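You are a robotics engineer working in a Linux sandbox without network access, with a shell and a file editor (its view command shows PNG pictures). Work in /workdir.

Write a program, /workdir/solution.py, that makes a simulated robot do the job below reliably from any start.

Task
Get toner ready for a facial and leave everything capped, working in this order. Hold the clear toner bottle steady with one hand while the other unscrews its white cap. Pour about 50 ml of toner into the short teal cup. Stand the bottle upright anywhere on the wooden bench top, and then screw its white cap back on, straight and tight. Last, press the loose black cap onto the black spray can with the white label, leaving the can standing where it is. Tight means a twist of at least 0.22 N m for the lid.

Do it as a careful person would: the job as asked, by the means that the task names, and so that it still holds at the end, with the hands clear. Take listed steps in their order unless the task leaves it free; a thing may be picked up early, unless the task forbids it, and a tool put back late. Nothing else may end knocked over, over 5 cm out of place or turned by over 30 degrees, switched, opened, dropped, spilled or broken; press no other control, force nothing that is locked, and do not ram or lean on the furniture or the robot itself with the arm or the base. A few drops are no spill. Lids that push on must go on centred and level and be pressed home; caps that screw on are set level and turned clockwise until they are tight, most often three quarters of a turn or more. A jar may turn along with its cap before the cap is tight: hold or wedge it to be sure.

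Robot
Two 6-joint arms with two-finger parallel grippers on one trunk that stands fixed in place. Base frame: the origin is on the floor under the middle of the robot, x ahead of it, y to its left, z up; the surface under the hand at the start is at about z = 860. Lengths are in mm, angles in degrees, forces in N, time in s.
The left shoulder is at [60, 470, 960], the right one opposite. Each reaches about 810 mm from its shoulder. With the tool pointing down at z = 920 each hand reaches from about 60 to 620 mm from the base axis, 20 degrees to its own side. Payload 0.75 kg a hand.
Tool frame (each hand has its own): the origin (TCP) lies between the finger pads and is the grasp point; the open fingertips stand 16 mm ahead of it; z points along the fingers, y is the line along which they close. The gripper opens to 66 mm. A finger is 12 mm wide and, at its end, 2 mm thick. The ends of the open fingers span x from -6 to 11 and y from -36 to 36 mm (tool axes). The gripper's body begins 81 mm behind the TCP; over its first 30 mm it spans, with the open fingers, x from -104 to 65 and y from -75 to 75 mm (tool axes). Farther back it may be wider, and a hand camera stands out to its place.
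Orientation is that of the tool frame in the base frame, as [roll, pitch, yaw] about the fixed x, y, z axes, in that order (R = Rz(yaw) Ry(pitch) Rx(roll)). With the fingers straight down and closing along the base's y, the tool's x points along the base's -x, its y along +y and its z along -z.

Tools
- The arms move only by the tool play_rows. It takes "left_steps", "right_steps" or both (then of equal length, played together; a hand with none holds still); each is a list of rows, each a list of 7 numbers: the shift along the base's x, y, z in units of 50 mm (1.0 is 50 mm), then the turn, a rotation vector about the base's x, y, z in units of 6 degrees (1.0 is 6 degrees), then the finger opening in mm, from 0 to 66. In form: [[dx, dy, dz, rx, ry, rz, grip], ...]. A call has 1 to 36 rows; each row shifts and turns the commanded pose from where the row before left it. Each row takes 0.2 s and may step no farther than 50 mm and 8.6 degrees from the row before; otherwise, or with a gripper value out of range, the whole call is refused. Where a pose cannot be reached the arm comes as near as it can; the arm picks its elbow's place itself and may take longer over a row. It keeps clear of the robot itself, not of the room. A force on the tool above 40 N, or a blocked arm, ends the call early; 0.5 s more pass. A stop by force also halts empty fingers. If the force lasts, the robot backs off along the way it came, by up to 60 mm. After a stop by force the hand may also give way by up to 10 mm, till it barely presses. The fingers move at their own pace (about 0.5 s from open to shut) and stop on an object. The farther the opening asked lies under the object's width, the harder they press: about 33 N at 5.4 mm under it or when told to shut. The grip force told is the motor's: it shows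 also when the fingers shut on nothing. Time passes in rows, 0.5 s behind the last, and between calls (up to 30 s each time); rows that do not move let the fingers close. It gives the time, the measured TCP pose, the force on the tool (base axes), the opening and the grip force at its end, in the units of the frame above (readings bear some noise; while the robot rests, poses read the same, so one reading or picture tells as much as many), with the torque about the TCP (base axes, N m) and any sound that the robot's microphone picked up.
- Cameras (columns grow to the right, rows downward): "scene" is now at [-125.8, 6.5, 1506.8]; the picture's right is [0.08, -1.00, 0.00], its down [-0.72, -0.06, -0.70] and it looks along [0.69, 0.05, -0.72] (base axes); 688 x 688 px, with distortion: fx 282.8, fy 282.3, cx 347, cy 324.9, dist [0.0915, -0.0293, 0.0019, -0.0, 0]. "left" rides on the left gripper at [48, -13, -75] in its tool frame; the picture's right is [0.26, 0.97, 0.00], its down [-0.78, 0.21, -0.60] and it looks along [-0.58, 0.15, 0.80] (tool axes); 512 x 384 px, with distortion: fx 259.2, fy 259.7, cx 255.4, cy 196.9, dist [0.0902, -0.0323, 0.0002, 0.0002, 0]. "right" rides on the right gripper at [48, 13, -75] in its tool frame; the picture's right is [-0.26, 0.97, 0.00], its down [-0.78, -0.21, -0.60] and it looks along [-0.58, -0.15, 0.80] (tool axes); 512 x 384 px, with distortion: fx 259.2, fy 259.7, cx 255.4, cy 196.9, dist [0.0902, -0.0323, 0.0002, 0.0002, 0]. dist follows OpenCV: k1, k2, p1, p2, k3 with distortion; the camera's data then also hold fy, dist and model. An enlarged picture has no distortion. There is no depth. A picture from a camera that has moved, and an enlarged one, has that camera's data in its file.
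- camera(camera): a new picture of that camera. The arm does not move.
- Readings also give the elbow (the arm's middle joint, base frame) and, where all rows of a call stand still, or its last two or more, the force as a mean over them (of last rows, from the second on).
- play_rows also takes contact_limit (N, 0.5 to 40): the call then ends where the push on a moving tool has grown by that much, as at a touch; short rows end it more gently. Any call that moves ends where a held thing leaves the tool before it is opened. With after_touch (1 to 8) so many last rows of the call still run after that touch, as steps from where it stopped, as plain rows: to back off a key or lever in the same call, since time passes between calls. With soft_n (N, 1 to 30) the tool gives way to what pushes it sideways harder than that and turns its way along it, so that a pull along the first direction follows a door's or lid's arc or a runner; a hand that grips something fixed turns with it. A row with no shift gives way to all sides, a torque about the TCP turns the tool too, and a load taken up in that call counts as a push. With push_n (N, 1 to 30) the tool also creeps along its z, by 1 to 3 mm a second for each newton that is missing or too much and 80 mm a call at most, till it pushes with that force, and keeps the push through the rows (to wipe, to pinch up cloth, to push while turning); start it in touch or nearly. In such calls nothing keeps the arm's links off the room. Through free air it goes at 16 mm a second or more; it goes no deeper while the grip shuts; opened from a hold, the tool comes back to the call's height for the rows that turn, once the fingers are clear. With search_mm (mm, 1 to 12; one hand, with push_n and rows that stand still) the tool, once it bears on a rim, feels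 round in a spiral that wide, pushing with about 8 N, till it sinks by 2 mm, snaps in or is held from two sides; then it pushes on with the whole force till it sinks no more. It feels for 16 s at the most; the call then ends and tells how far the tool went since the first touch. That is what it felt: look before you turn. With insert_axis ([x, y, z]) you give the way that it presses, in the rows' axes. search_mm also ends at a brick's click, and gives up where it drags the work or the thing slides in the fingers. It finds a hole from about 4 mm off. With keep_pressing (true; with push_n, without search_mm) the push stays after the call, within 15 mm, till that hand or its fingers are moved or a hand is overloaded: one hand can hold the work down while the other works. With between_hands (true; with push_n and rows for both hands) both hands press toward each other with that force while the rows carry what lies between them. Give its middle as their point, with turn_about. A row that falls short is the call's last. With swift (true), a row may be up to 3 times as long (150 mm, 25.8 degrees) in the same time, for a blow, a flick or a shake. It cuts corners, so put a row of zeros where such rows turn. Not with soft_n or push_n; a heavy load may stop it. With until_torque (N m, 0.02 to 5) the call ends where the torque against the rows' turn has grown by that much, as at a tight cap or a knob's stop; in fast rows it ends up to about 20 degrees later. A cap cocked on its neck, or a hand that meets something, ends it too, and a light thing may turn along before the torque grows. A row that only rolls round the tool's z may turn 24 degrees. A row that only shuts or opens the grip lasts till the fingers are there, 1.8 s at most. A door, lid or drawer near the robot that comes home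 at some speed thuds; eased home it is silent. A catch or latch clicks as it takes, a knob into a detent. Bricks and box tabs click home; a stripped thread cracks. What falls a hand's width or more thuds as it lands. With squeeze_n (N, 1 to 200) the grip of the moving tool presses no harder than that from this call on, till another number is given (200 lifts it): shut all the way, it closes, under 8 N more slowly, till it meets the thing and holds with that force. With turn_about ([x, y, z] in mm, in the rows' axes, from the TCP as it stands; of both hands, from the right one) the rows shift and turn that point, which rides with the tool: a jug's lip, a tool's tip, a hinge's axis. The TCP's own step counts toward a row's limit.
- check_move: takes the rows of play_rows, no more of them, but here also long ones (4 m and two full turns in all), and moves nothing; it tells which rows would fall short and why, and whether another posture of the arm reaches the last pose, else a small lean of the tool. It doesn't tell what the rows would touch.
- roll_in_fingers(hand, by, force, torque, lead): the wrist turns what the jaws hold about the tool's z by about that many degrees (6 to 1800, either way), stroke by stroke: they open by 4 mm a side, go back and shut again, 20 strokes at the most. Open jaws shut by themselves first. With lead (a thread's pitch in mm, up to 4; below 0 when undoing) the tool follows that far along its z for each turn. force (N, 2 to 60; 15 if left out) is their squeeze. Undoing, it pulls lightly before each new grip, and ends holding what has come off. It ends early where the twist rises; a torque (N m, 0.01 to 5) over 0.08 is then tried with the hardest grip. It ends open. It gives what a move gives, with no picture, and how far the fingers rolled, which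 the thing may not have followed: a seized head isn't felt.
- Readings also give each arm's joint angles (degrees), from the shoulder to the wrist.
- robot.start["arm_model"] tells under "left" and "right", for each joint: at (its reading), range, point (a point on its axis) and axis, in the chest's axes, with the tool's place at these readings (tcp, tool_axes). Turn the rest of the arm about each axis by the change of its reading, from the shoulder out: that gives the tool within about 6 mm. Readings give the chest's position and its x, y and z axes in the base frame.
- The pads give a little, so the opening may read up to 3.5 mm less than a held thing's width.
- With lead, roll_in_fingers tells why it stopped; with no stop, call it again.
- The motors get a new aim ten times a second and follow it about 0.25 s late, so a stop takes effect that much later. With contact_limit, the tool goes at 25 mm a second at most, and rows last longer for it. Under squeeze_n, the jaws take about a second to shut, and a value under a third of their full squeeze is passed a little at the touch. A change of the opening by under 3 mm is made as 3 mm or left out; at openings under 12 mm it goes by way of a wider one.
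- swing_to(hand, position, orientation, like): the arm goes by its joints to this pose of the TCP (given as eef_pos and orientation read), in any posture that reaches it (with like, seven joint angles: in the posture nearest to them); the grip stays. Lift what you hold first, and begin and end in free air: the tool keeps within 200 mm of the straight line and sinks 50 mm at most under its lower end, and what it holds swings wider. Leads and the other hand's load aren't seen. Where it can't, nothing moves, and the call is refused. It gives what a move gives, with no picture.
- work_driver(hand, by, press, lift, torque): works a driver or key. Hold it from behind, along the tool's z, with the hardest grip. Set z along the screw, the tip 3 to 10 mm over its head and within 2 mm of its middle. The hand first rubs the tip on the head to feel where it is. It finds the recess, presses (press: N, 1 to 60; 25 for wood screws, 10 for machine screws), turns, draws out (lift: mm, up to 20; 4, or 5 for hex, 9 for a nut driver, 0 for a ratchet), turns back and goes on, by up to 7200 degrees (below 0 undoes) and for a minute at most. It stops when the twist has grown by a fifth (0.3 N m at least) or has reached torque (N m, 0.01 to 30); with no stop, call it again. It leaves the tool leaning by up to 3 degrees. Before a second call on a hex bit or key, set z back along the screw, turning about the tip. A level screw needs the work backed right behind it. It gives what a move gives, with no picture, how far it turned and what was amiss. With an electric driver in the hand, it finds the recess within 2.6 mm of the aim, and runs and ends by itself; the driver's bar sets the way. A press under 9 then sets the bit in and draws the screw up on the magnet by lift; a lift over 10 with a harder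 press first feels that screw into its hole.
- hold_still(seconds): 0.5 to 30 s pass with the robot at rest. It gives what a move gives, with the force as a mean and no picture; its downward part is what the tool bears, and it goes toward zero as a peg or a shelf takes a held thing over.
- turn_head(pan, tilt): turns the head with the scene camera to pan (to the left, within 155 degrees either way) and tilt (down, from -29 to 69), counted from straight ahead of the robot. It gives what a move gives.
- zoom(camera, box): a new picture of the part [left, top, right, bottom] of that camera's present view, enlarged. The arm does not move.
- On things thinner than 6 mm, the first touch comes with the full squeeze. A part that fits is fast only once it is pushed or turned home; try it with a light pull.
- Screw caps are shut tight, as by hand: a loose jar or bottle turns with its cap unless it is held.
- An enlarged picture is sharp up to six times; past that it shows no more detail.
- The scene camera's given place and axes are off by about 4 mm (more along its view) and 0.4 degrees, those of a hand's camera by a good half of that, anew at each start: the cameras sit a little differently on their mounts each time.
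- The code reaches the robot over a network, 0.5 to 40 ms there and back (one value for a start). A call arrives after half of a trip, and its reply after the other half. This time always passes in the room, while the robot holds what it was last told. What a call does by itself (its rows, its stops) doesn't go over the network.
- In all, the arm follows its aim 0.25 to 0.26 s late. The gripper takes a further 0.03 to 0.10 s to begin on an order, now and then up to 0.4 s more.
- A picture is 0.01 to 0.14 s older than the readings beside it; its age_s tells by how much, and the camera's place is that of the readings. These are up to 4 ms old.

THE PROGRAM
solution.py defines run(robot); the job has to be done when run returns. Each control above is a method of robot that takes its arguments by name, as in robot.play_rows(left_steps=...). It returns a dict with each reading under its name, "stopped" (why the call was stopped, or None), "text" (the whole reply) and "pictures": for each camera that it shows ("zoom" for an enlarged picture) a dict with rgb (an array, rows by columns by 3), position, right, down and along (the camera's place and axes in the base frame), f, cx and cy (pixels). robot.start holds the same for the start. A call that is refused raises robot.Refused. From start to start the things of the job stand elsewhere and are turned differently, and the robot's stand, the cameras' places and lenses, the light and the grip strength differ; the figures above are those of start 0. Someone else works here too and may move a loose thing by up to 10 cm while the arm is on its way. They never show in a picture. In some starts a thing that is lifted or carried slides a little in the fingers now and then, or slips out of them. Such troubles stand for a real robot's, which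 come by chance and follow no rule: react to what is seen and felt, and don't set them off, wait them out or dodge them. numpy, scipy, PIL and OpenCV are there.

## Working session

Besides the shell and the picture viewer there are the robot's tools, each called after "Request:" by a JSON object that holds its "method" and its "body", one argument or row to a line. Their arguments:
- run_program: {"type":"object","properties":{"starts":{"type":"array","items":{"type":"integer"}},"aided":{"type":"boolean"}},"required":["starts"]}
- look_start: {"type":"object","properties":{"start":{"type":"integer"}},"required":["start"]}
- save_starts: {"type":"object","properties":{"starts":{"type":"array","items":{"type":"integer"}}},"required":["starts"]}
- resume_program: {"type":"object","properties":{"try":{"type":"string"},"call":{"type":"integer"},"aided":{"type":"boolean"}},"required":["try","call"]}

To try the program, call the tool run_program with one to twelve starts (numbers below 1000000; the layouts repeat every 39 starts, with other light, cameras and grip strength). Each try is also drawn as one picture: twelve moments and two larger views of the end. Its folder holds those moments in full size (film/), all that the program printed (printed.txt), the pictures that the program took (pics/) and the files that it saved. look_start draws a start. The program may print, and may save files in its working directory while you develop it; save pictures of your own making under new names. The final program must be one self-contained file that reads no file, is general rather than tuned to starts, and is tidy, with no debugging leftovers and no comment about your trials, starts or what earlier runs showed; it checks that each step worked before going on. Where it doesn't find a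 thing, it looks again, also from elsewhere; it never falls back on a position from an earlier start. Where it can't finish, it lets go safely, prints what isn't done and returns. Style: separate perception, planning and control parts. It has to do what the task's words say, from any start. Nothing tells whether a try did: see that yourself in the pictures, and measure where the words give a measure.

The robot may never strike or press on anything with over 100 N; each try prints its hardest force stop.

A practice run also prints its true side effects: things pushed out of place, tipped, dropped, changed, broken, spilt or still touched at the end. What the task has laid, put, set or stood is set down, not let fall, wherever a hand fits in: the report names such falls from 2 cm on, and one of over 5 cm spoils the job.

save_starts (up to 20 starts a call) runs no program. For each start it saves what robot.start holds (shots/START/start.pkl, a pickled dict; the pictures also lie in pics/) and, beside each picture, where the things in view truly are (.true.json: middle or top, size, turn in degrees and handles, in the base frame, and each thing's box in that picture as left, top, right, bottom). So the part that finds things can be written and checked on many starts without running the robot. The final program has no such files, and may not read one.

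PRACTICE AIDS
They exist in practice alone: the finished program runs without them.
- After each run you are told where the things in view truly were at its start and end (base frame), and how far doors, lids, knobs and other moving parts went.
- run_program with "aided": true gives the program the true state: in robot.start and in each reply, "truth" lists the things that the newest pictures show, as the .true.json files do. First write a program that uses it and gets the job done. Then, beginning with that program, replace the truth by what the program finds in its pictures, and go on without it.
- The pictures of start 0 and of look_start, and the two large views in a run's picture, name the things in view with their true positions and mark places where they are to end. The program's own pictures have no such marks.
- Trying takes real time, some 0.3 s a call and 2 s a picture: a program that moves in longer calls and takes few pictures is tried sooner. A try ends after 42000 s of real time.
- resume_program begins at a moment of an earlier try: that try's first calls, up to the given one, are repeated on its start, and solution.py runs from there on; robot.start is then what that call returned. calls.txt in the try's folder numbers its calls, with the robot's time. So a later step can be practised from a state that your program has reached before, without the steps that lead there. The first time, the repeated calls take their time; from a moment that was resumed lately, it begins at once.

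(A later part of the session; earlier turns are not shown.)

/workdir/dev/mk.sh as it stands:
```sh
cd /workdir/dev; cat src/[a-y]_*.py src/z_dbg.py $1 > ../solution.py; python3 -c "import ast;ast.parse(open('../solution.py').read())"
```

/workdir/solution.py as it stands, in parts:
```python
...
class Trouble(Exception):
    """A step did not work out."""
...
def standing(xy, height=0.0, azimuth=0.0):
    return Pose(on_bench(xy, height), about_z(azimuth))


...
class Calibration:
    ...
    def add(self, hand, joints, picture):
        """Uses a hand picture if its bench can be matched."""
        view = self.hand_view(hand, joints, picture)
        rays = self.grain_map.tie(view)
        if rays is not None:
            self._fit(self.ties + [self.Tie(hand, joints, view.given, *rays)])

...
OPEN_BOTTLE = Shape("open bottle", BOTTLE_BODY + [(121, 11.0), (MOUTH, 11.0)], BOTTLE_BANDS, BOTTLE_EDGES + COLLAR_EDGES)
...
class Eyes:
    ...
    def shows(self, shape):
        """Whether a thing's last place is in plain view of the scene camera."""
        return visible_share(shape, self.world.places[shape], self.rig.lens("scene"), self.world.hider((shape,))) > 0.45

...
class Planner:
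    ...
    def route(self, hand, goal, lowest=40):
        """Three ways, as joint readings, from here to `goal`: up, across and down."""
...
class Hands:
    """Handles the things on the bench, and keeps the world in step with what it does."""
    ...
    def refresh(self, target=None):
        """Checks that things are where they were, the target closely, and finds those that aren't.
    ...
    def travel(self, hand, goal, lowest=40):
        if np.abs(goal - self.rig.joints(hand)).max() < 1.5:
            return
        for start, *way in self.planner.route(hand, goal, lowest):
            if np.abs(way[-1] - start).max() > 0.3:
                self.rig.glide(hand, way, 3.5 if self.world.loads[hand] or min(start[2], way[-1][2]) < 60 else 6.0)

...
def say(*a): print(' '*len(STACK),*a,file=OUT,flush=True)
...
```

View /workdir/runs/044_start1026/film.png

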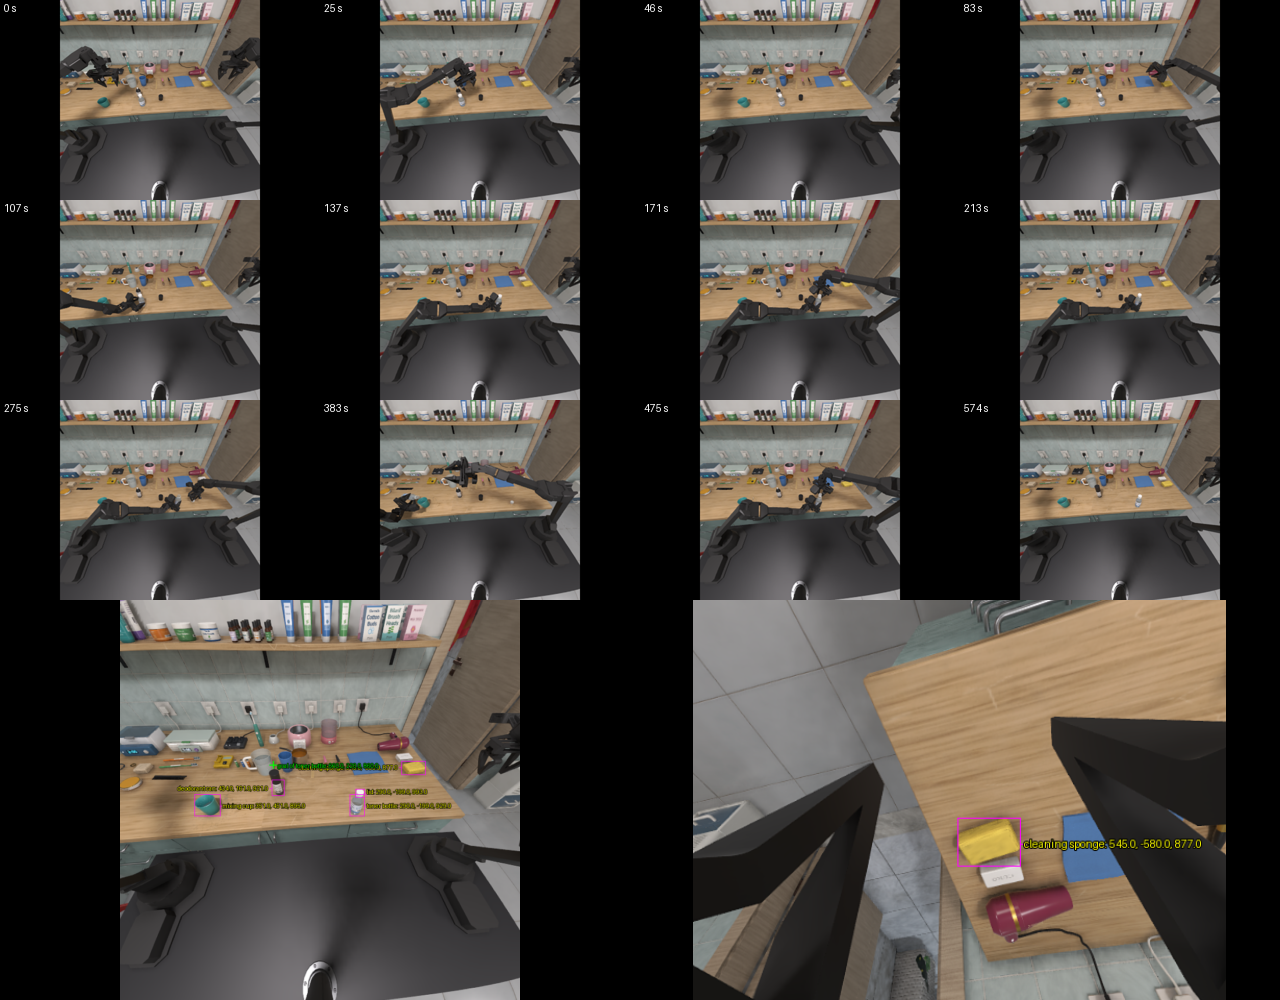

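```bash
cd /workdir/dev; ls -t e*.py | head -5; cat e0.py; echo ---; cat e24.py | head -30; echo ---; cat e25.py | head -30; grep -l "shifted" e2*.py; cat src/d_find.py
```

```text
e25.py
e24.py
e23.py
ed.py
e22.py

---
def peek(job,tag):
    W=job.world; can=(W.places.get(CAN) or W.places.get(CAPPED_CAN)).p
    job.rig.zoom('scene',can+90*UP,100); T=job.rig.robot.truth; a,b=T['deodorant can'],T['deodorant can cap']
    hs=[h for h in HANDS if W.loads[h]]
    say('PEEK',tag,'can',a['centre'],a.get('tilt'),'cap-can',np.array(b['centre'])-a['centre'],b['tilt'],b['foot_top_z'],'est',hs and W.held_pose(hs[0]).p-can)
_pc=Job.press_cap
def press_cap(self,hand):
    peek(self,'rest'); r=_pc(self,hand); peek(self,'pressed'); return r
Job.press_cap=press_cap
_ac=Job.aim_cap
def aim_cap(self,hand,az):
    r=_ac(self,hand,az); peek(self,'hover'); say('PEEK aim',r-self.world.places[CAN].p); return r
Job.aim_cap=aim_cap
def release(self,hand,opening=OPEN):
    self.world.loads[hand]=None; self.rig.grip(hand,opening); peek(self,'opened'); t=self.rig.pose(hand); Hands.release(self,hand,opening); peek(self,'backed'); say('PEEK back',t.inverse().apply(self.rig.pose(hand).p))
Job.release=release
def _do(self):
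    self.survey(); ok=self.attempt(self.cap_can,2); print('capped',ok); peek(self,'end')
Job.do=_do
---
def peek(job,tag):
    rig=job.rig; rig.zoom('scene',job.world.held_pose('left').p+90*UP,100); T=rig.robot.truth; a,b=T['toner bottle'],T['lid']
    say('PEEK',tag,a['centre'],a['yaw'],a['tilt'],'rel',(b['yaw']-a['yaw']+180)%360-180,state('right'),state('left'))
def _do(self):
    rig=self.rig; self.survey(); self.steady_bottle(); tool=self.reach_for_lid(75); self.close('right',LID); peek(self,'closed')
    for phase in range(4):
        if phase: 
            for _ in range(2): rig.lean('right',4)
        tw=[]
        for k in range(6):
            rig.roll('right',6.25,rate=7); tw.append(Rig.twist.__wrapped__(rig,'right') if hasattr(Rig.twist,'__wrapped__') else -np.dot(rig.reading['right_torque'],rig.read_pose('right').axis))
        say('PEEK tw',np.round(tw,2).tolist()); peek(self,phase)
    rig.relax('right'); rig.grip('right',40)
Job.do=_do
def colour_match(shape, view, colour, attitude, places):
    """For each place, how well the picture's colours suit the shape standing or lying there."""
    eye = attitude.shifted(places.mean(0)).inverse().apply(view.pose.p)
    rim, _, outward, _ = shape.outline(eye)
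    beside = (rim + 5 * unit(outward))[::max(1, len(rim) // 24)]
    total = 0
    for band in shape.bands:
        spread = np.array([0.08, 0.14, 0.25]) + 0.17 * np.abs(band.colour)
        likeness = np.exp(-0.5 * (((colour - band.colour) / spread) ** 2).sum(-1)).astype(np.float32)
        face = shape.wall(np.linspace(band.low, band.high, 3), heading(eye) + np.array([-45, -15, 15, 45]))
        if band.high > shape.height - 4 and eye[2] > shape.height:
            face = np.r_[face, shape.wall([shape.height], np.arange(0, 360, 45)) * [0.7, 0.7, 1]]
        around = beside[np.abs(beside[:, 2] - np.clip(beside[:, 2], band.low, band.high)) < 12]
        for points, weight in ((face, 1.0), (around, -0.6)):
            if len(points):
                total = total + weight * view.sample(places[:, None] + attitude.apply(points), likeness)[0].mean(1)
    return total / len(shape.bands)


def search_shape(shape, view, centre, radius, hidden=None, attitudes=(standing((0, 0)),)):
    """The best fit of a shape on the bench within `radius` of `centre`, or None if it isn't seen there."""
    colour = log_colour(view.rgb)
    wood = wood_colour(colour)
    if wood is None:
        return None
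    colour -= wood
    x, y = np.meshgrid(*[np.arange(-radius, radius + 1, 4.0)] * 2)
    places = np.c_[x.ravel() + centre[0], y.ravel() + centre[1], 0 * x.ravel()]
    peaks = []
    for attitude in attitudes:
        match = colour_match(shape, view, colour, attitude, places).reshape(x.shape)
        for k in np.flatnonzero((match == ndimage.maximum_filter(match, 7)) & (match > 0.3)):
            peaks.append((match.flat[k], attitude, places[k]))
    finder, best, best_worth = EdgeFinder(view, hidden), None, 0.0
    for _, attitude, place in sorted(peaks, key=lambda peak: -peak[0])[:4]:
        spread = STANDING if abs(attitude.axis[2]) > 0.9 else LOOSE
        guess = attitude.shifted(place)
        fit = best_fit(shape, guess, in_depth(view, guess), [finder], spread=spread, reaches=(8, 4, 2, 1.2))
        if fit.support > 0.74 and fit.share > 0.45:
            match = colour_match(shape, view, colour, fit.pose, np.zeros((1, 3)))[0]
            if match > 0.3 and match * fit.support > best_worth:
                best, best_worth = fit, match * fit.support
    return best


class Clutter:
    """Where things of unknown shape may be: the space that no view has seen through to bare wood."""

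    CORNER, CELL, CELLS = np.array([200.0, -440.0, BENCH_Z + 5]), 8.0, (72, 145, 20)
    OVERHANG = 50.0  # the farthest that a handle or spout stands out over the foot of its thing

    def __init__(self, views):
        self.points = self.CORNER + self.CELL * np.moveaxis(np.indices(self.CELLS), 0, -1)
        flat = self.points.reshape(self.CELLS[0], -1, 3)
        solid = np.ones(flat.shape[:2], bool)
        for view in views:
            wood, inside = view.sample(flat, cv2.erode(wood_mask(view.rgb).astype(np.uint8), square(3)) * np.uint8(255))
            rays = unit(flat - view.pose.p)
            solid &= ~((wood > 200) & inside & (rays[..., 2] < -0.35) & (rays @ view.pose.axis > 0.5))
        self.solid = solid.reshape(self.CELLS)
        self.front = self.points[np.argmax(self.solid[:, :, 0].mean(1) < 0.5), 0, 0, 0]
        self.solid[self.points[..., 0] < self.front + 30] = False
        self.field = None

    def settle(self, known):
        """Takes out the known things (shape: pose) and what rests on nothing, and measures distances."""
        for shape, pose in known.items():
            self.solid[np.linalg.norm((self.points - pose.p)[..., :2], axis=-1) < shape.radius + 16] = False
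        ground = cv2.morphologyEx(self.solid[:, :, 0].astype(np.uint8), cv2.MORPH_OPEN, square(2)) > 0
        self.solid &= (self.CELL * ndimage.distance_transform_edt(~ground) < self.OVERHANG)[..., None]
        labels, _ = ndimage.label(self.solid)
        self.solid &= np.isin(labels, labels[:, :, 0][ground])
        solid = np.pad(self.solid, ((0, 0), (0, 0), (0, 14)))
        self.field = self.CELL * (ndimage.distance_transform_edt(~solid) - ndimage.distance_transform_edt(solid))

    def distance(self, points):
        cells = (points.reshape(-1, 3) - self.CORNER).T / self.CELL
        within = ndimage.map_coordinates(self.field, cells, order=1, mode="nearest").reshape(points.shape[:-1])
        return within + np.maximum(self.CORNER[0] - points[..., 0], 0)


def cup_inner_radius(height):
    return 27.0 + 0.095 * (height - CUP_FLOOR)


def cup_volume(level):
    """Millilitres in the cup at a level above the bench."""
    low, high = cup_inner_radius(CUP_FLOOR), cup_inner_radius(level)
    return max(0.0, np.pi * (level - CUP_FLOOR) * (low * low + low * high + high * high) / 3000)


def far_wall(cup, eye, levels):
    """Points on the cup's inner wall across from the eye, a row for each level, and which show over the rim."""
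    eye = cup.inverse().apply(eye)
    z, angle = np.meshgrid(levels, np.radians(heading(-eye) + np.linspace(-50, 50, 41)), indexing="ij")
    points = np.stack([cup_inner_radius(z) * np.cos(angle), cup_inner_radius(z) * np.sin(angle), z], -1)
    at_rim = meet_level(eye, points - eye, CUP.height)
    return cup.apply(points), np.hypot(at_rim[..., 0], at_rim[..., 1]) < cup_inner_radius(CUP.height) - 2


def unseen_volume(cup, eye):
    """The millilitres up to which the level is hidden behind the cup's rim."""
    levels = np.arange(0, 62, 0.5)
    return cup_volume(levels[np.argmax(far_wall(cup, eye, levels)[1].sum(1) > 8)] + 3)


def read_level(view, cup, covered):
    """The level at which the teal inner wall gives way to grey liquid, and the contrast of that edge.

    Drops and the stream may hide `covered` percent of the edge; the more is allowed, the likelier drops pass for it.
    """
    levels = np.arange(0, 62, 0.1)
    points, shown = far_wall(cup, view.pose.p, levels)
    redness = view.sample(points, log_colour(view.rgb)[..., 0])[0]

    def contrast(gap):
        return [np.percentile(step[ok], covered) if ok.sum() > 8 else 0.0 for step, ok in zip(redness[:-gap] - redness[gap:], shown)]

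    coarse = np.r_[np.zeros(15), contrast(30), np.zeros(15)]
    fine = np.r_[np.zeros(7), contrast(14), np.zeros(7)]
    best = int(np.argmax(coarse + fine))
    return levels[best], max(coarse[best], fine[best])
```

```bash
cd /workdir/dev; cat src/e_plan.py
```

```text
# ======================================================================================
# Planning: grasps, spots, ways and the pour, by reach and clearance
# ======================================================================================

# How a thing is taken: TCP height, run-in along the fingers, opening before, and opening read when held.
Grasp = namedtuple("Grasp", "height run_in opening width")
GRASPS = {BOTTLE: Grasp(66, 80, OPEN, 47.5), OPEN_BOTTLE: Grasp(66, 80, OPEN, 47.5),
          LID: Grasp(20.5, 38, 46, 28.2), CAP: Grasp(34, 70, 58, 41.9)}
HOLD_PITCH = 10        # low enough for the other hand to turn above the bottle
LIFT = 30              # things are lifted straight by this much before they are carried
CAP_HOVER, CAP_REST = 134.0, 91.5
LEAST_CLEARANCE, AMPLE_CLEARANCE = 6.0, 30.0
CAMERA_REACH = 712     # the farthest that a hand's camera gets from its shoulder
LEAST_ELBOW = 39       # in a straighter arm the joints' friction reads as a force near the robot's limit

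# A hand, the joints at which its straight approach begins, and the tool pose at which that ends.
Approach = namedtuple("Approach", "hand joints tool")


def grasp_pose(shape, place, azimuth, pitch):
    return Pose(place.apply([0, 0, GRASPS[shape].height]), tool_axes(azimuth, pitch))


def backed(tool, distance):
    return tool.shifted(-distance * tool.axis)


def nominal_load(shape, pitch):
    return Load(shape, grasp_pose(shape, standing((0, 0)), 0, pitch).inverse() @ standing((0, 0)))


def holding(load, xy, height, azimuth):
    """The tool pose, pointing along `azimuth`, at which a held thing is upright at this place."""
    hand = load.grip.inverse()
    return standing(xy, height, azimuth - hand.azimuth) @ hand


def lid_tool(arm, xy, wound):
    """The tool pose around the cap on a standing bottle, with the wrist wound up by so much for a stroke."""
    return Pose(on_bench(xy, LID_SEAT + GRASPS[LID].height), tool_axes(heading(xy[:2] - arm.shoulder[:2]) - wound, 90))


def strain(q):
    """How awkward a posture is: wrist nearly straight, arm nearly stretched, or a joint near its end."""
    stretch = max(0, 60 - q[2]) + 4 * max(0, 46 - q[2])
    return 0.5 * (max(0, 28 - abs(q[4])) + stretch + max(0, abs(q[3]) - 115) + max(0, abs(q[5]) - 145))


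def plan_of(verdict):
    return verdict and verdict[2]


def best_verdict(options, judge, review=None):
    """The best among options (cost, arguments...). `judge` gives a verdict (clearance, further cost, plan) or None.

    `review` is a slow test of plans that would be the best so far; it gives yet another cost.
    """
    best, best_worth = None, -np.inf
    for cost, *arguments in sorted(options, key=lambda option: option[0]):
        if AMPLE_CLEARANCE - cost <= best_worth:
            break
        verdict = judge(*arguments)
        if verdict and verdict[0] >= LEAST_CLEARANCE:
            worth = min(verdict[0], AMPLE_CLEARANCE) - cost - verdict[1]
            if review and worth > best_worth:
                worth -= review(verdict[2])
            if worth > best_worth:
                best, best_worth = (verdict[0], cost + verdict[1], verdict[2]), worth
    return best


def best_of(options, judge, review=None):
    return plan_of(best_verdict(options, judge, review))


class Pour:
    """The bottle tips about the level line along `azimuth`, to one `side`, while its lip comes over the cup."""

    TILTS = (0, 18, 35, 50, 65, 80, 95, 110)
    SHORT = (86, 52, 8, 8, 8, 8, 8, 8)  # how far the lip is short of the cup's middle at each tilt
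    hand = "left"

    def __init__(self, load, cup, azimuth, side, extra):
        self.cup, self.azimuth, self.side, self.extra = cup, azimuth, side, extra
        self.path, self.lookout = None, None  # the left arm's joints along the way, and those of the watching right arm
        self.fit_to(load)

    @property
    def joints(self):
        return self.path[0]

    def fit_to(self, load):
        """Sets the lip's height at each tilt so that hand and bottle, held like this, clear cup and bench."""
        self.load, self.heights = load, []
        skin = np.r_[Body.SKIN, Body.tips(GRASPS[BOTTLE].width, load)]
        for tilt in self.TILTS:
            lowest = self.tool(tilt, 92).apply(skin)
            rise = max(0, BENCH_Z + (22 if tilt == 0 else 16) - lowest[:, 2].min())
            while rise < 120 and CUP.distance(lowest + rise * UP - self.cup.p).min() < 12:
                rise += 4
            self.heights.append(92 + rise + self.extra)

    def tool(self, tilt, height=None):
        height = np.interp(tilt, self.TILTS, self.heights) if height is None else height
        along = about_z(self.azimuth)[:, 0]
        forward = self.side * np.cross(along, UP)
        lip = self.cup.p - np.interp(tilt, self.TILTS, self.SHORT) * forward + height * UP
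        upright = holding(self.load, lip - 11 * forward, height - MOUTH, self.azimuth)
        return upright.turned(turn(self.side * tilt * along), lip)


class Planner:
    def __init__(self, rig, world):
        self.rig, self.world, self.arms = rig, world, rig.arms

    # ---- checks

    def radial(self, hand, point):
        return heading(point[:2] - self.arms[hand].shoulder[:2])

    def reach(self, hand, point):
        return np.linalg.norm(point[:2] - self.arms[hand].shoulder[:2])

    def clearance(self, bodies, ignored=(), others=(), aloft=False):
        """The least gap between an arm in these states and the bench, things, clutter and other arms."""
        middles, radii = (np.concatenate(part) for part in zip(*[body.balls() for body in bodies]))
        ends = np.concatenate([body.tool.apply(Body.tips(body.width, body.load)) for body in bodies])
        floor = (middles[:, 2] - radii).min() + 8 if not aloft else min((middles[:, 2] - radii).min(), ends[:, 2].min()) + 5
        points, radii = np.r_[middles, ends], np.r_[radii, np.zeros(len(ends))]
        gaps = [self.world.distance(points, ignored), self.world.clutter.distance(points) + 6]
        gaps += [other.distance(points) for other in others]
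        return min(floor - BENCH_Z, (np.min(gaps, 0) - radii).min())

    def path(self, hand, poses, bend=0):
        """Joints along straight moves through these poses, with the wrist well bent (to one side, if given)."""
        arm, paths = self.arms[hand], []
        line = [pose for a, b in zip(poses, poses[1:]) for pose in a.line_to(b, 30, 10)]
        for first in arm.postures(poses[0]):
            rest = arm.trace(line, first, jump=25) if first[4] * bend >= 0 else None
            if rest is not None and all(abs(q[4]) > 11 and q[2] > LEAST_ELBOW and np.abs(q).max() < 168 for q in [first, *rest]):
                paths.append([first, *rest])
        return min(paths, key=lambda path: abs(path[0][3]) + abs(path[0][5]), default=None)

    def assess(self, hand, poses, width, load=None, bend=0, ignored=(), others=()):
        """Clearance, strain and joints of straight moves through these poses; None if they can't be made."""
        path = self.path(hand, poses, bend)
        if path is None:
            return None
        bodies = [Body(self.arms[hand], q, width, load) for q in path]
        return self.clearance(bodies, ignored, others), max(map(strain, path)), path

    def bend(self, hand):
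        return np.sign(self.rig.joints(hand)[4])

    # ---- ways through free air

    def raised(self, hand, q, level):
        """Joints in the same posture with the TCP at least `level` above the bench."""
        arm = self.arms[hand]
        pose = arm.true_pose(q)
        rise = BENCH_Z + level - pose.p[2]
        if rise <= 0:
            return q
        higher = arm.solve(pose.shifted(rise * UP), q)
        if higher is not None and higher[4] * np.sign(q[4]) > 14 and higher[2] > LEAST_ELBOW + 7 and np.abs(higher - q).max() < 50:
            return higher
        return q - np.degrees(rise / max(self.reach(hand, pose.p), 300)) * np.eye(6)[1]

    def gap(self, hand, *way):
        """The least clearance of a hand that goes through free air by these joint readings."""
        path = [way[0]] + [q for a, b in zip(way, way[1:]) for q in joint_line(a, b, 3)]
        bodies = [Body(self.arms[hand], q, self.rig.width(hand), self.world.loads[hand]) for q in path]
        if any(body.load and angle_between((body.tool @ body.load.grip).axis, UP) > 40 for body in bodies):
            return -np.inf
        return self.clearance(bodies, (), [self.world.body(OTHER[hand])], aloft=True)

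    def carry(self, hand, start, via, goal, wish):
        """The risk and the joints of a way by a point, with the held thing upright and only as high as needed."""
        arm, axis = self.arms[hand], self.world.loads[hand].grip.axis
        first, last = arm.true_pose(start).p, arm.true_pose(goal).p
        corners = np.array([first, [via[0], via[1], (first[2] + last[2]) / 2], last])
        marks = np.r_[0, np.cumsum(np.linalg.norm(np.diff(corners, axis=0), axis=1) + 1e-3)]
        poses, needs, q = [], [], start
        for share in np.linspace(0, 1, 2 + int(marks[-1] / 28 + np.abs(goal - start).max() / 25)):
            point = np.array([np.interp(share * marks[-1], marks, column) for column in corners.T])
            like = arm.true_pose(start + share * (goal - start))
            axes = about_z(self.radial(hand, point) - self.radial(hand, like.p)) @ like.R
            poses.append(Pose(point, turn_between(axes @ axis, UP) @ axes))
            needs.append(0.0)
            while True:
                q = arm.solve(poses[-1].shifted(needs[-1] * UP), q)
                if q is None or needs[-1] > 200:
                    return None
                lack = wish - self.gap(hand, q)
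                if lack <= 0:
                    break
                needs[-1] += lack + 8
        steps = np.abs(np.arange(len(poses)) - np.arange(len(poses))[:, None])
        rises = np.max(np.array(needs) - 22 * np.maximum(steps - 1, 0), axis=1)
        path = arm.trace([pose.shifted(rise * UP) for pose, rise in zip(poses, rises)], start)
        if path is None or np.abs(path[-1] - goal).max() > 40 or any(abs(q[4]) < 8 or q[2] < LEAST_ELBOW for q in path):
            return None
        return np.sum(rises + 15), path

    def crossings(self, hand, start, goal, lowest, wish):
        """Ways across, the lowest first. A held thing goes round other things rather than over them."""
        if self.world.loads[hand]:
            ends = np.array([self.arms[hand].true_pose(q).p for q in (start, goal)])
            spots = self.spots(50, margin=45, step=60)
            lengths = np.linalg.norm((spots - ends[:, None])[..., :2], axis=-1)
            vias = spots[np.argsort(lengths.sum(0) - 0.5 * lengths.min(0))[:14 * (lengths.sum(0).min() > 250)]]
            ways = [self.carry(hand, start, via, goal, wish + 2) for via in (ends.mean(0), *vias)]
            yield from (way[1] for way in sorted(filter(None, ways), key=lambda way: way[0]))
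        for level in range(lowest, 441, 40):
            yield [self.raised(hand, start, level), self.raised(hand, goal, level)]

    def route(self, hand, goal, lowest=40):
        """Three ways, as joint readings, from here to `goal`: up, across and down."""
        start = self.rig.joints(hand)
        for wish in (22, 10):
            first, last = min(wish, self.gap(hand, start)) - 4, min(wish, self.gap(hand, goal)) - 4
            for way in self.crossings(hand, start, goal, lowest, wish):
                if self.gap(hand, *way) > (50 if start[4] * goal[4] < 0 else wish - 2) \
                        and self.gap(hand, start, way[0]) > first and self.gap(hand, way[-1], goal) > last:
                    return [start, way[0]], way, [way[-1], goal]
        raise Trouble(f"there is no clear way for the {hand} hand")

    def swung_out(self, hand):
        """Joints at which a hand with a load no longer hides what it does now."""
        q = self.rig.joints(hand)
        q[0] = min(q[0], max(q[0] - 30, 5))
        options = [self.raised(hand, q, level) for level in range(100, 301, 40)]
        return next((q for q in options if self.gap(hand, q) > 25), options[-1])

    # ---- taking and setting down

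    def taking(self, hand, shape, place, azimuth, pitch, bend=0, others=()):
        tool, grasp = grasp_pose(shape, place, azimuth, pitch), GRASPS[shape]
        verdict = self.assess(hand, [backed(tool, grasp.run_in), tool, tool.shifted(LIFT * UP)], grasp.opening,
                              None, bend, (shape,), others)
        return verdict and (*verdict[:2], Approach(hand, verdict[2][0], tool))

    def setting(self, hand, load, xy, azimuth, bend, others=()):
        tool, grasp = holding(load, xy, 0, azimuth), GRASPS[load.shape]
        down = self.assess(hand, [tool.shifted(LIFT * UP), tool], grasp.opening, load, bend, (load.shape,), others)
        away = down and self.assess(hand, [tool, backed(tool, grasp.run_in)], grasp.opening, None, bend, (load.shape,), others)
        return away and (min(down[0], away[0]), max(down[1], away[1]), Approach(hand, down[2][0], tool))

    def takings(self, hand, shape, pitch, bend=0, others=()):
        """The verdict on the best way to take a standing thing at this pitch."""
        place, widest = self.world.places[shape], 170 if pitch > 65 else 80
        return best_verdict([(0.1 * abs(aside), self.radial(hand, place.p) + aside) for aside in range(-widest, widest + 1, 10)],
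                            lambda azimuth: self.taking(hand, shape, place, azimuth, pitch, bend, others))

    def take(self, hand, shape, pitches):
        """How to take a standing thing; the first of the pitches is preferred."""
        others = [self.world.body(OTHER[hand])]
        return best_of([(0.6 * abs(pitch - pitches[0]), pitch) for pitch in pitches],
                       lambda pitch: self.takings(hand, shape, pitch, 0, others))

    def spots(self, room, margin=85, step=20):
        """Points of the bench top, `margin` or more from its edge, with this much free room around them."""
        x, y = np.meshgrid(np.arange(self.world.clutter.front + margin, 600, step), np.arange(-380, 400, step))
        points = np.c_[x.ravel(), y.ravel(), np.full(x.size, BENCH_Z + 10)]
        return points[np.minimum(self.world.distance(points), self.world.clutter.distance(points)) > room]

    def put_aside(self, hand, near=None):
        """Where and how to set the held thing down, out of the way and near a point or else near by."""
        load, near = self.world.loads[hand], self.rig.pose(hand).p if near is None else near
        others, bend = [self.world.body(OTHER[hand])], self.bend(hand)
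        spots = self.spots(load.shape.radius + 30)
        crowding = np.maximum(0, 110 - np.minimum(self.world.distance(spots), others[0].distance(spots + 50 * UP)))
        return best_of([(0.05 * np.linalg.norm((spot - near)[:2]) + 0.3 * crowd + 0.1 * abs(aside), spot, self.radial(hand, spot) + aside)
                        for spot, crowd in zip(spots, crowding) for aside in (-40, -20, 0, 20, 40)],
                       lambda spot, azimuth: self.setting(hand, load, spot, azimuth, bend, others))

    # ---- the bottle

    def turning(self, xy, holder, wound=75):
        """How the right hand comes down on the bottle's neck, wound up for a stroke, while `holder` has the bottle."""
        tool = lid_tool(self.arms["right"], xy, wound)
        verdict = self.assess("right", [backed(tool, GRASPS[LID].run_in), tool], GRASPS[LID].opening,
                              ignored=(BOTTLE, OPEN_BOTTLE), others=[holder])
        return verdict and (*verdict[:2], Approach("right", verdict[2][0], tool))

    def steadied(self, shape, xy, azimuth):
        """Judges a hold on a standing bottle that lets the right hand work on its cap, in the scene camera's view."""
        hold = self.taking("left", shape, standing(xy), azimuth, HOLD_PITCH, -1)
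        if not hold or hold[0] < LEAST_CLEARANCE:
            return None
        holder = Body(self.arms["left"], self.arms["left"].solve(hold[2].tool, hold[2].joints), GRASPS[BOTTLE].width)
        turning = self.turning(xy, holder)
        seen = visible_share(COLLAR, standing(xy, COLLAR_SEAT), self.rig.lens("scene"), self.world.hider((shape,), [holder]))
        return turning and seen > 0.6 and (min(hold[0], turning[0] + 15), hold[1] + turning[1] + 60 * (1 - seen), hold[2])

    def steadying(self, shape):
        """How to hold the bottle where it stands; None if that is no place to work on it."""
        xy = self.world.places[shape].p
        if not 300 < self.reach("right", xy) < 520 or self.world.distance(xy + 40 * UP, (shape,)) < shape.radius + 20:
            return None
        return best_of([(0.1 * abs(aside), self.radial("left", xy) + aside) for aside in range(-45, 46, 15)],
                       lambda azimuth: self.steadied(shape, xy, azimuth))

    def work_spot(self):
        """Where and how to stand the held bottle to work on it."""
        load, bend = self.world.loads["left"], self.bend("left")
        spots = self.spots(load.shape.radius + 24, margin=65)
        spots = spots[[330 < self.reach("right", spot) < 512 for spot in spots]]
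        crowding = np.maximum(0, 90 - self.world.distance(spots)) + np.maximum(0, self.world.clutter.front + 85 - spots[:, 0])

        def judge(spot, azimuth):
            setting = self.setting("left", load, spot, azimuth, bend)
            hold = setting and setting[0] > LEAST_CLEARANCE and self.steadied(load.shape, spot, azimuth)
            return hold and (min(setting[0], hold[0] - 4), setting[1] + hold[1] + self.hindrance(spot), setting[2])

        return best_of([(0.04 * abs(self.reach("right", spot) - 460) + 0.03 * max(0, self.reach("left", spot) - 650)
                         + 0.2 * crowd + 0.1 * abs(aside), spot, self.radial("left", spot) + aside)
                        for spot, crowd in zip(spots, crowding) for aside in range(-45, 46, 15)], judge)

    def hindrance(self, spot):
        """How much a bottle at this spot would be in the right hand's way to the can and its cap."""
        cost = 0.0
        for shape in {CAN, CAP} & set(self.world.places):
            place = self.world.places[shape].p
            behind, aside, _ = (place - spot) @ about_z(self.radial("right", place))
            cost += 0.2 * max(0, 100 - abs(aside)) * (0 < behind < 170)
        return cost

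    def lid_azimuth(self, xy):
        """How to turn the hand with the white cap over the neck so that the scene camera sees cap and collar."""
        load, scene, holder = self.world.loads["right"], self.rig.lens("scene"), self.world.body("left")

        def judge(azimuth):
            tool = holding(load, xy, MOUTH + 3, azimuth)
            verdict = self.assess("right", [tool.shifted(18 * UP), tool], GRASPS[LID].width, bend=self.bend("right"))
            if verdict is None:
                return None
            hidden = self.world.hider((OPEN_BOTTLE,), [holder, Body(self.arms["right"], verdict[2][-1], GRASPS[LID].width)])
            seen = visible_share(LID, tool @ load.grip, scene, hidden) + visible_share(COLLAR, standing(xy, COLLAR_SEAT), scene, hidden)
            return AMPLE_CLEARANCE, 40 * (2 - seen), Approach("right", verdict[2][0], tool)

        return best_of([(0.05 * abs(wound - 80), self.radial("right", xy) + wound) for wound in range(-60, 141, 10)], judge)

    # ---- the pour

    def pour(self):
        load, cup, bend = self.world.loads["left"], self.world.places[CUP], self.bend("left")

        def judge(azimuth, side, extra):
            plan = Pour(load, cup, azimuth, side, extra)
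            verdict = self.assess("left", [plan.tool(tilt) for tilt in Pour.TILTS], GRASPS[BOTTLE].width, load, bend, (CUP,))
            plan.path = plan_of(verdict)
            return verdict and (*verdict[:2], plan)

        def review(plan):
            plan.lookout, eye = self.watch(plan) or (None, None)
            return np.inf if eye is None else 0.7 * max(0, unseen_volume(cup, eye) - 15)

        return best_of([(0.08 * abs(aside) + 12 * (side < 0) + 0.5 * extra, self.radial("left", cup.p) + aside, side, extra)
                        for aside in range(-90, 91, 10) for side in (1, -1) for extra in (0, 20, 45)], judge, review)

    def watch(self, pour):
        """The joints at which the right camera looks steeply into the cup, past the pouring bottle, and its place."""
        arm, lens, cup = self.arms["right"], self.rig.lens("right"), pour.cup
        mount, target, radial = self.rig.pose("right").inverse() @ lens.pose, cup.p + 45 * UP, self.radial("right", cup.p)
        rays = lens.rays([(lens.centre[0], row) for row in (90, 190, 270, 330)]) @ lens.pose.R
        others = [Body(self.arms["left"], q, GRASPS[BOTTLE].width, pour.load) for q in pour.path[::3]]
        mouth = cup.p + CUP.wall([CUP.height], radial + np.arange(90, 271, 30)) * [0.8, 0.8, 1]

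        def seen(eye, bodies):
            return 1 - self.world.hider((CUP,), bodies)(sight_lines(mouth, eye)).any(1).mean()

        def aim(eye, ray, spin):
            sight = tool_axes(heading(target - eye), angle_between(target - eye, UP) - 90, spin)
            camera = Pose(eye, sight @ turn_between(mount.R @ ray, UP) @ mount.R)
            q = arm.solve(camera @ mount.inverse(), np.zeros(6), margin=8)
            if q is None or abs(q[4]) < 14 or q[2] < LEAST_ELBOW + 7:
                return None
            body = Body(arm, q, OPEN)
            return seen(eye, [body]) > 0.8 and (self.clearance([body], (), others) - 25, strain(q), (q, eye))

        def judge(eye):
            share = np.linalg.norm(eye - arm.shoulder) < CAMERA_REACH and seen(eye, others)
            verdict = share > 0.6 and best_verdict([(k + 0.02 * abs(spin), eye, ray, spin) for k, ray in enumerate(rays)
                                                    for spin in (-150, -110, -60, 0, 60, 110, 150, 180)], aim)
            return verdict and (verdict[0], verdict[1] + 40 * (1 - share), verdict[2])

        return best_of([(1.5 * (52 - elevation) + 0.35 * max(0, 47 - elevation) ** 2 + 0.02 * distance + 0.1 * abs(aside),
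                         target - distance * tool_axes(radial + aside, elevation)[:, 2])
                        for elevation in (52, 49, 47, 45.5, 44, 42.5, 41) for distance in range(260, 741, 80)
                        for aside in (-35, -20, -10, 0, 10, 20, 35)], judge)

    # ---- the can

    def cappings(self, hand, load, bend, others=()):
        """The verdict on the best way to set the held black cap on the can, if possible with its rim in view."""
        can, grasp, scene = self.world.places[CAN].p, GRASPS[CAP], self.rig.lens("scene")

        def judge(azimuth):
            tool = holding(load, can, CAP_REST, azimuth)
            down = self.assess(hand, [holding(load, can, CAP_HOVER + 6, azimuth), tool], grasp.opening, load, bend, (CAN, CAP), others)
            away = down and self.assess(hand, [tool, backed(tool, grasp.run_in)], grasp.opening, None, bend, (CAN, CAP), others)
            if away is None:
                return None
            body = Body(self.arms[hand], down[2][0], grasp.width)
            seen = visible_share(CAP_RIM, standing(can, CAP_HOVER + 6), scene, self.world.hider((CAP,), [body]))
            return min(down[0], away[0]), max(down[1], away[1]) + 20 * max(0, 0.5 - seen), Approach(hand, down[2][0], tool)

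        return best_verdict([(0.1 * abs(aside), self.radial(hand, can) + aside) for aside in range(-90, 91, 10)], judge)

    def cap_over_can(self, hand):
        return plan_of(self.cappings(hand, self.world.loads[hand], self.bend(hand), [self.world.body(OTHER[hand])]))

    def take_cap(self, for_can=True):
        """Which hand takes the black cap, and how; `for_can` so that it can also set it on the can."""
        def judge(hand, pitch, bend):
            capping = self.cappings(hand, nominal_load(CAP, pitch), bend) if for_can else (AMPLE_CLEARANCE, 0)
            taking = capping and self.takings(hand, CAP, pitch, bend)
            return taking and (min(taking[0], capping[0]), (taking[1] + capping[1]) / 2, taking[2])

        return best_of([(0.15 * abs(pitch - 60), hand, pitch, bend)
                        for hand in HANDS for pitch in (90, 75, 67, 60, 52, 45, 38, 32, 28) for bend in (1, -1)], judge)
```

```bash
cd /workdir/dev; sed -n 1,110p src/c_shapes.py
```

```text
# ======================================================================================
# Perception: the things of the job as turned shapes, fitted to their outlines in pictures
# ======================================================================================

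# How the inner side of an edge differs from the outer one, as weights on log red, green and blue.
PALE, DARK, TEAL, COOL = (-0.3, 0, 1.3), (-0.6, -0.4, 0), (-1.0, 0.5, 0.5), (-1.5, 0, 1.5)

# Log colours of surfaces, counted from that of the bench.
WHITE, CLEAR, GREEN_BLUE = (-0.16, -0.26, 0.28), (-0.19, -0.26, -0.05), (-0.79, -0.21, -0.4)
GLOSSY_BLACK, MATT_BLACK = (-0.17, -0.28, -1.1), (-0.07, -0.15, -1.1)

Band = namedtuple("Band", "low high colour")
Side = namedtuple("Side", "low high look")
Ring = namedtuple("Ring", "radius height facing look")


class Shape:
    """A turned shape: its profile (height, radius), its bands of colour and the edges that it shows.

    A Side is the silhouette between two heights. A Ring is a circular edge whose outer side lies
    `facing` (1: beyond a top face, -1: below a bottom face, 0: outward from a flat ring).
    """

    def __init__(self, name, profile, bands, edges):
        self.name = name
        self.heights, self.radii = np.array(profile, float).T
        self.height, self.radius = self.heights[-1], self.radii.max()
        self.bands, self.edges = bands, edges
        self.skin = self.wall(np.linspace(0, self.height, 2 + int(self.height / 12)), np.arange(0, 360, 30))

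    def radius_at(self, z):
        return np.interp(z, self.heights, self.radii)

    def wall(self, heights, bearings):
        z, angle = (a.ravel() for a in np.meshgrid(heights, np.radians(bearings)))
        return np.c_[self.radius_at(z) * np.cos(angle), self.radius_at(z) * np.sin(angle), z]

    def distance(self, points):
        """Roughly how far points (in the shape's frame) lie outside it."""
        z = points[..., 2]
        return box_distance(np.stack([np.hypot(points[..., 0], points[..., 1]) - self.radius_at(z),
                                      np.maximum(-z, z - self.height)], -1))

    def outline(self, eye):
        """Edge points seen from `eye` (all in the shape's frame), their tangents, outward ways and looks."""
        bearing, distance = np.arctan2(eye[1], eye[0]), np.hypot(eye[0], eye[1]) + 1e-6
        rows = []
        for edge in self.edges:
            if isinstance(edge, Side):
                z = np.tile(np.arange(edge.low, edge.high + 0.1, 1.5), 2)
                r = self.radius_at(z)
                slope = self.radius_at(z + 0.5) - self.radius_at(z - 0.5)
                cosine = (r + slope * (eye[2] - z)) / distance
                angle = bearing + np.arccos(np.clip(cosine, -1, 1)) * np.repeat([1, -1], len(z) // 2)
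                radial = np.c_[np.cos(angle), np.sin(angle), 0 * z]
                tangent, outward, keep = radial * slope[:, None] + UP, radial - slope[:, None] * UP, np.abs(cosine) < 0.95
            else:
                angle = np.linspace(0, 2 * np.pi, int(max(16, 3.5 * edge.radius)), endpoint=False)
                r, z = np.full_like(angle, edge.radius), np.full_like(angle, edge.height)
                radial = np.c_[np.cos(angle), np.sin(angle), 0 * z]
                wall_seen = distance * np.cos(angle - bearing) > edge.radius
                face_seen = (eye[2] - edge.height) * edge.facing > 0
                keep = (wall_seen != face_seen) | (edge.facing == 0)
                tangent, outward = np.cross(UP, radial), radial + edge.facing * UP
            points = radial * r[:, None] + z[:, None] * UP
            rows.append(np.c_[points, tangent, outward, np.tile(edge.look, (len(z), 1))][keep])
        rows = np.concatenate(rows)
        rows = rows[self.distance(sight_lines(rows[:, :3], eye)).min(1) > -0.7]
        return rows[:, :3], rows[:, 3:6], rows[:, 6:9], rows[:, 9:]


def sight_lines(points, eye):
    """Points along the way from each point toward the eye."""
    way = eye - points
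    length = np.linalg.norm(way, axis=-1, keepdims=True)
    return points[:, None] + (way / length * np.minimum(length - 25, 450))[:, None] * np.linspace(0.075, 1, 56)[:, None] ** 2


BOTTLE_BODY = [(0, 22.0), (3, 25.0), (88, 25.0), (95, 23.6), (104, 19.5), (113, 14.5), (118, 12.7)]
BOTTLE_BANDS = [Band(4, 14, CLEAR), Band(35, 65, WHITE), Band(88, 110, CLEAR)]
BOTTLE_EDGES = [Side(6, 78, COOL), Ring(22.7, 0.5, -1, COOL)]
COLLAR_SEAT, LID_SEAT, MOUTH = 119.0, 123.0, 138.0
COLLAR_EDGES = [Ring(14.9, COLLAR_SEAT + 2, 1, PALE), Ring(14.9, COLLAR_SEAT, -1, PALE)]

BOTTLE = Shape("toner bottle", BOTTLE_BODY + [(LID_SEAT - 0.1, 12.7), (LID_SEAT, 14.9), (141, 14.9)],
               BOTTLE_BANDS + [Band(126, 140, WHITE)], BOTTLE_EDGES + [Side(125, 139, PALE), Ring(14.9, 141, 1, PALE)])
OPEN_BOTTLE = Shape("open bottle", BOTTLE_BODY + [(121, 11.0), (MOUTH, 11.0)], BOTTLE_BANDS, BOTTLE_EDGES + COLLAR_EDGES)
COLLAR = Shape("bottle's collar", [(0, 14.9), (2, 14.9)], [], [Ring(14.9, 2, 1, PALE), Ring(14.9, 0, -1, PALE)])
LID = Shape("white cap", [(0, 14.9), (18, 14.9)], [Band(3, 17, WHITE)],
            [Side(2, 16, PALE), Ring(14.9, 18, 1, PALE), Ring(14.9, 0, -1, PALE)])
CAN = Shape("spray can", [(0, 19.5), (2, 21.9), (83, 21.9), (90, 19.8), (98, 15.5), (104, 11.2), (108, 10.5),
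                          (108.1, 5.6), (122, 5.6)],
            [Band(25, 70, WHITE), Band(86, 102, GLOSSY_BLACK), Band(112, 121, WHITE)],
            [Side(82, 102, DARK), Side(20, 78, COOL), Side(3, 12, DARK), Side(110, 120.5, PALE),
             Ring(5.6, 122, 1, PALE), Ring(20.0, 0.3, -1, DARK)])
CAP = Shape("black cap", [(0, 21.6), (48.8, 21.6)], [Band(4, 22, MATT_BLACK), Band(28, 48, MATT_BLACK)],
            [Side(2, 47, DARK), Ring(21.6, 48.8, 1, DARK), Ring(21.6, 0.2, -1, DARK)])
CAP_RIM = Shape("black cap's rim", [(0, 21.6), (20, 21.6)], [], [Side(2, 18, DARK), Ring(21.6, 1.6, -1, DARK)])
CAPPED_CAN = Shape("capped can", [(0, 19.5), (2, 21.9), (83, 21.9), (90, 21.6), (139.5, 21.6)],
                   [Band(25, 70, WHITE), Band(94, 138, MATT_BLACK)],
                   [Side(92, 137, DARK), Side(20, 78, COOL), Side(3, 12, DARK), Ring(21.6, 139.5, 1, DARK), Ring(20.0, 0.3, -1, DARK)])
CUP = Shape("teal cup", [(0, 29.4), (69.3, 35.8)], [Band(6, 30, GREEN_BLUE), Band(40, 66, GREEN_BLUE)],
            [Side(3, 67, TEAL), Ring(35.8, 69.3, 1, TEAL), Ring(29.4, 0, -1, TEAL)])

CUP_FLOOR = 4.5

# support: the part of the visible outline that has an edge; share: the part of the outline that is visible
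Fit = namedtuple("Fit", "pose support share")
```

```bash
cd /workdir/dev; cat > e26.py <<'EOF'
import copy
_RNG=np.random.default_rng(int(abs(hash(str(os.getcwd()))))%1000); _DONE=set()
def approach(self, plan, target=None):
    """Test: the belief about the target is made stale once, as if the thing had been moved while the arm travels."""
    W=self.world
    hidden = target in W.places and not self.eyes.shows(target)
    self.refresh(None if hidden else target)
    for _ in range(5):
        ghost=None
        if target and target not in _DONE and target in W.places and target is not OPEN_BOTTLE:
            _DONE.add(target); real=W.places.pop(target)
            spots=self.planner.spots(target.radius+25,margin=50,step=15); d=np.linalg.norm((spots-real.p)[:,:2],axis=1)
            spots=spots[(d>45)&(d<100)]; _RNG.shuffle(spots)
            ghost=copy.copy(target); W.places[ghost]=real
            for s in spots[:5]:
                W.places[target]=standing(s)
                try:
                    way=plan()
                    if way: self.planner.route(way.hand,way.joints)
                except Trouble: way=None
                if way: say('FAKE',target.name,real.p,'->',s); break
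            else:
                W.places.pop(ghost); ghost=None; W.places[target]=real; say('NOFAKE',target.name)
        if not ghost: way = plan()
        if way is None:
            raise Trouble(f"there is no room to get at {'the ' + target.name if target else 'a free spot'}")
        self.travel(way.hand, way.joints)
        if ghost: W.places.pop(ghost)
        if not self.refresh(target):
            return way
    raise Trouble("things keep moving")
Hands.approach=approach
EOF
sh mk.sh e26.py; python3 -c "import ast;ast.parse(open('/workdir/solution.py').read())"
```

```text
(no output)
```

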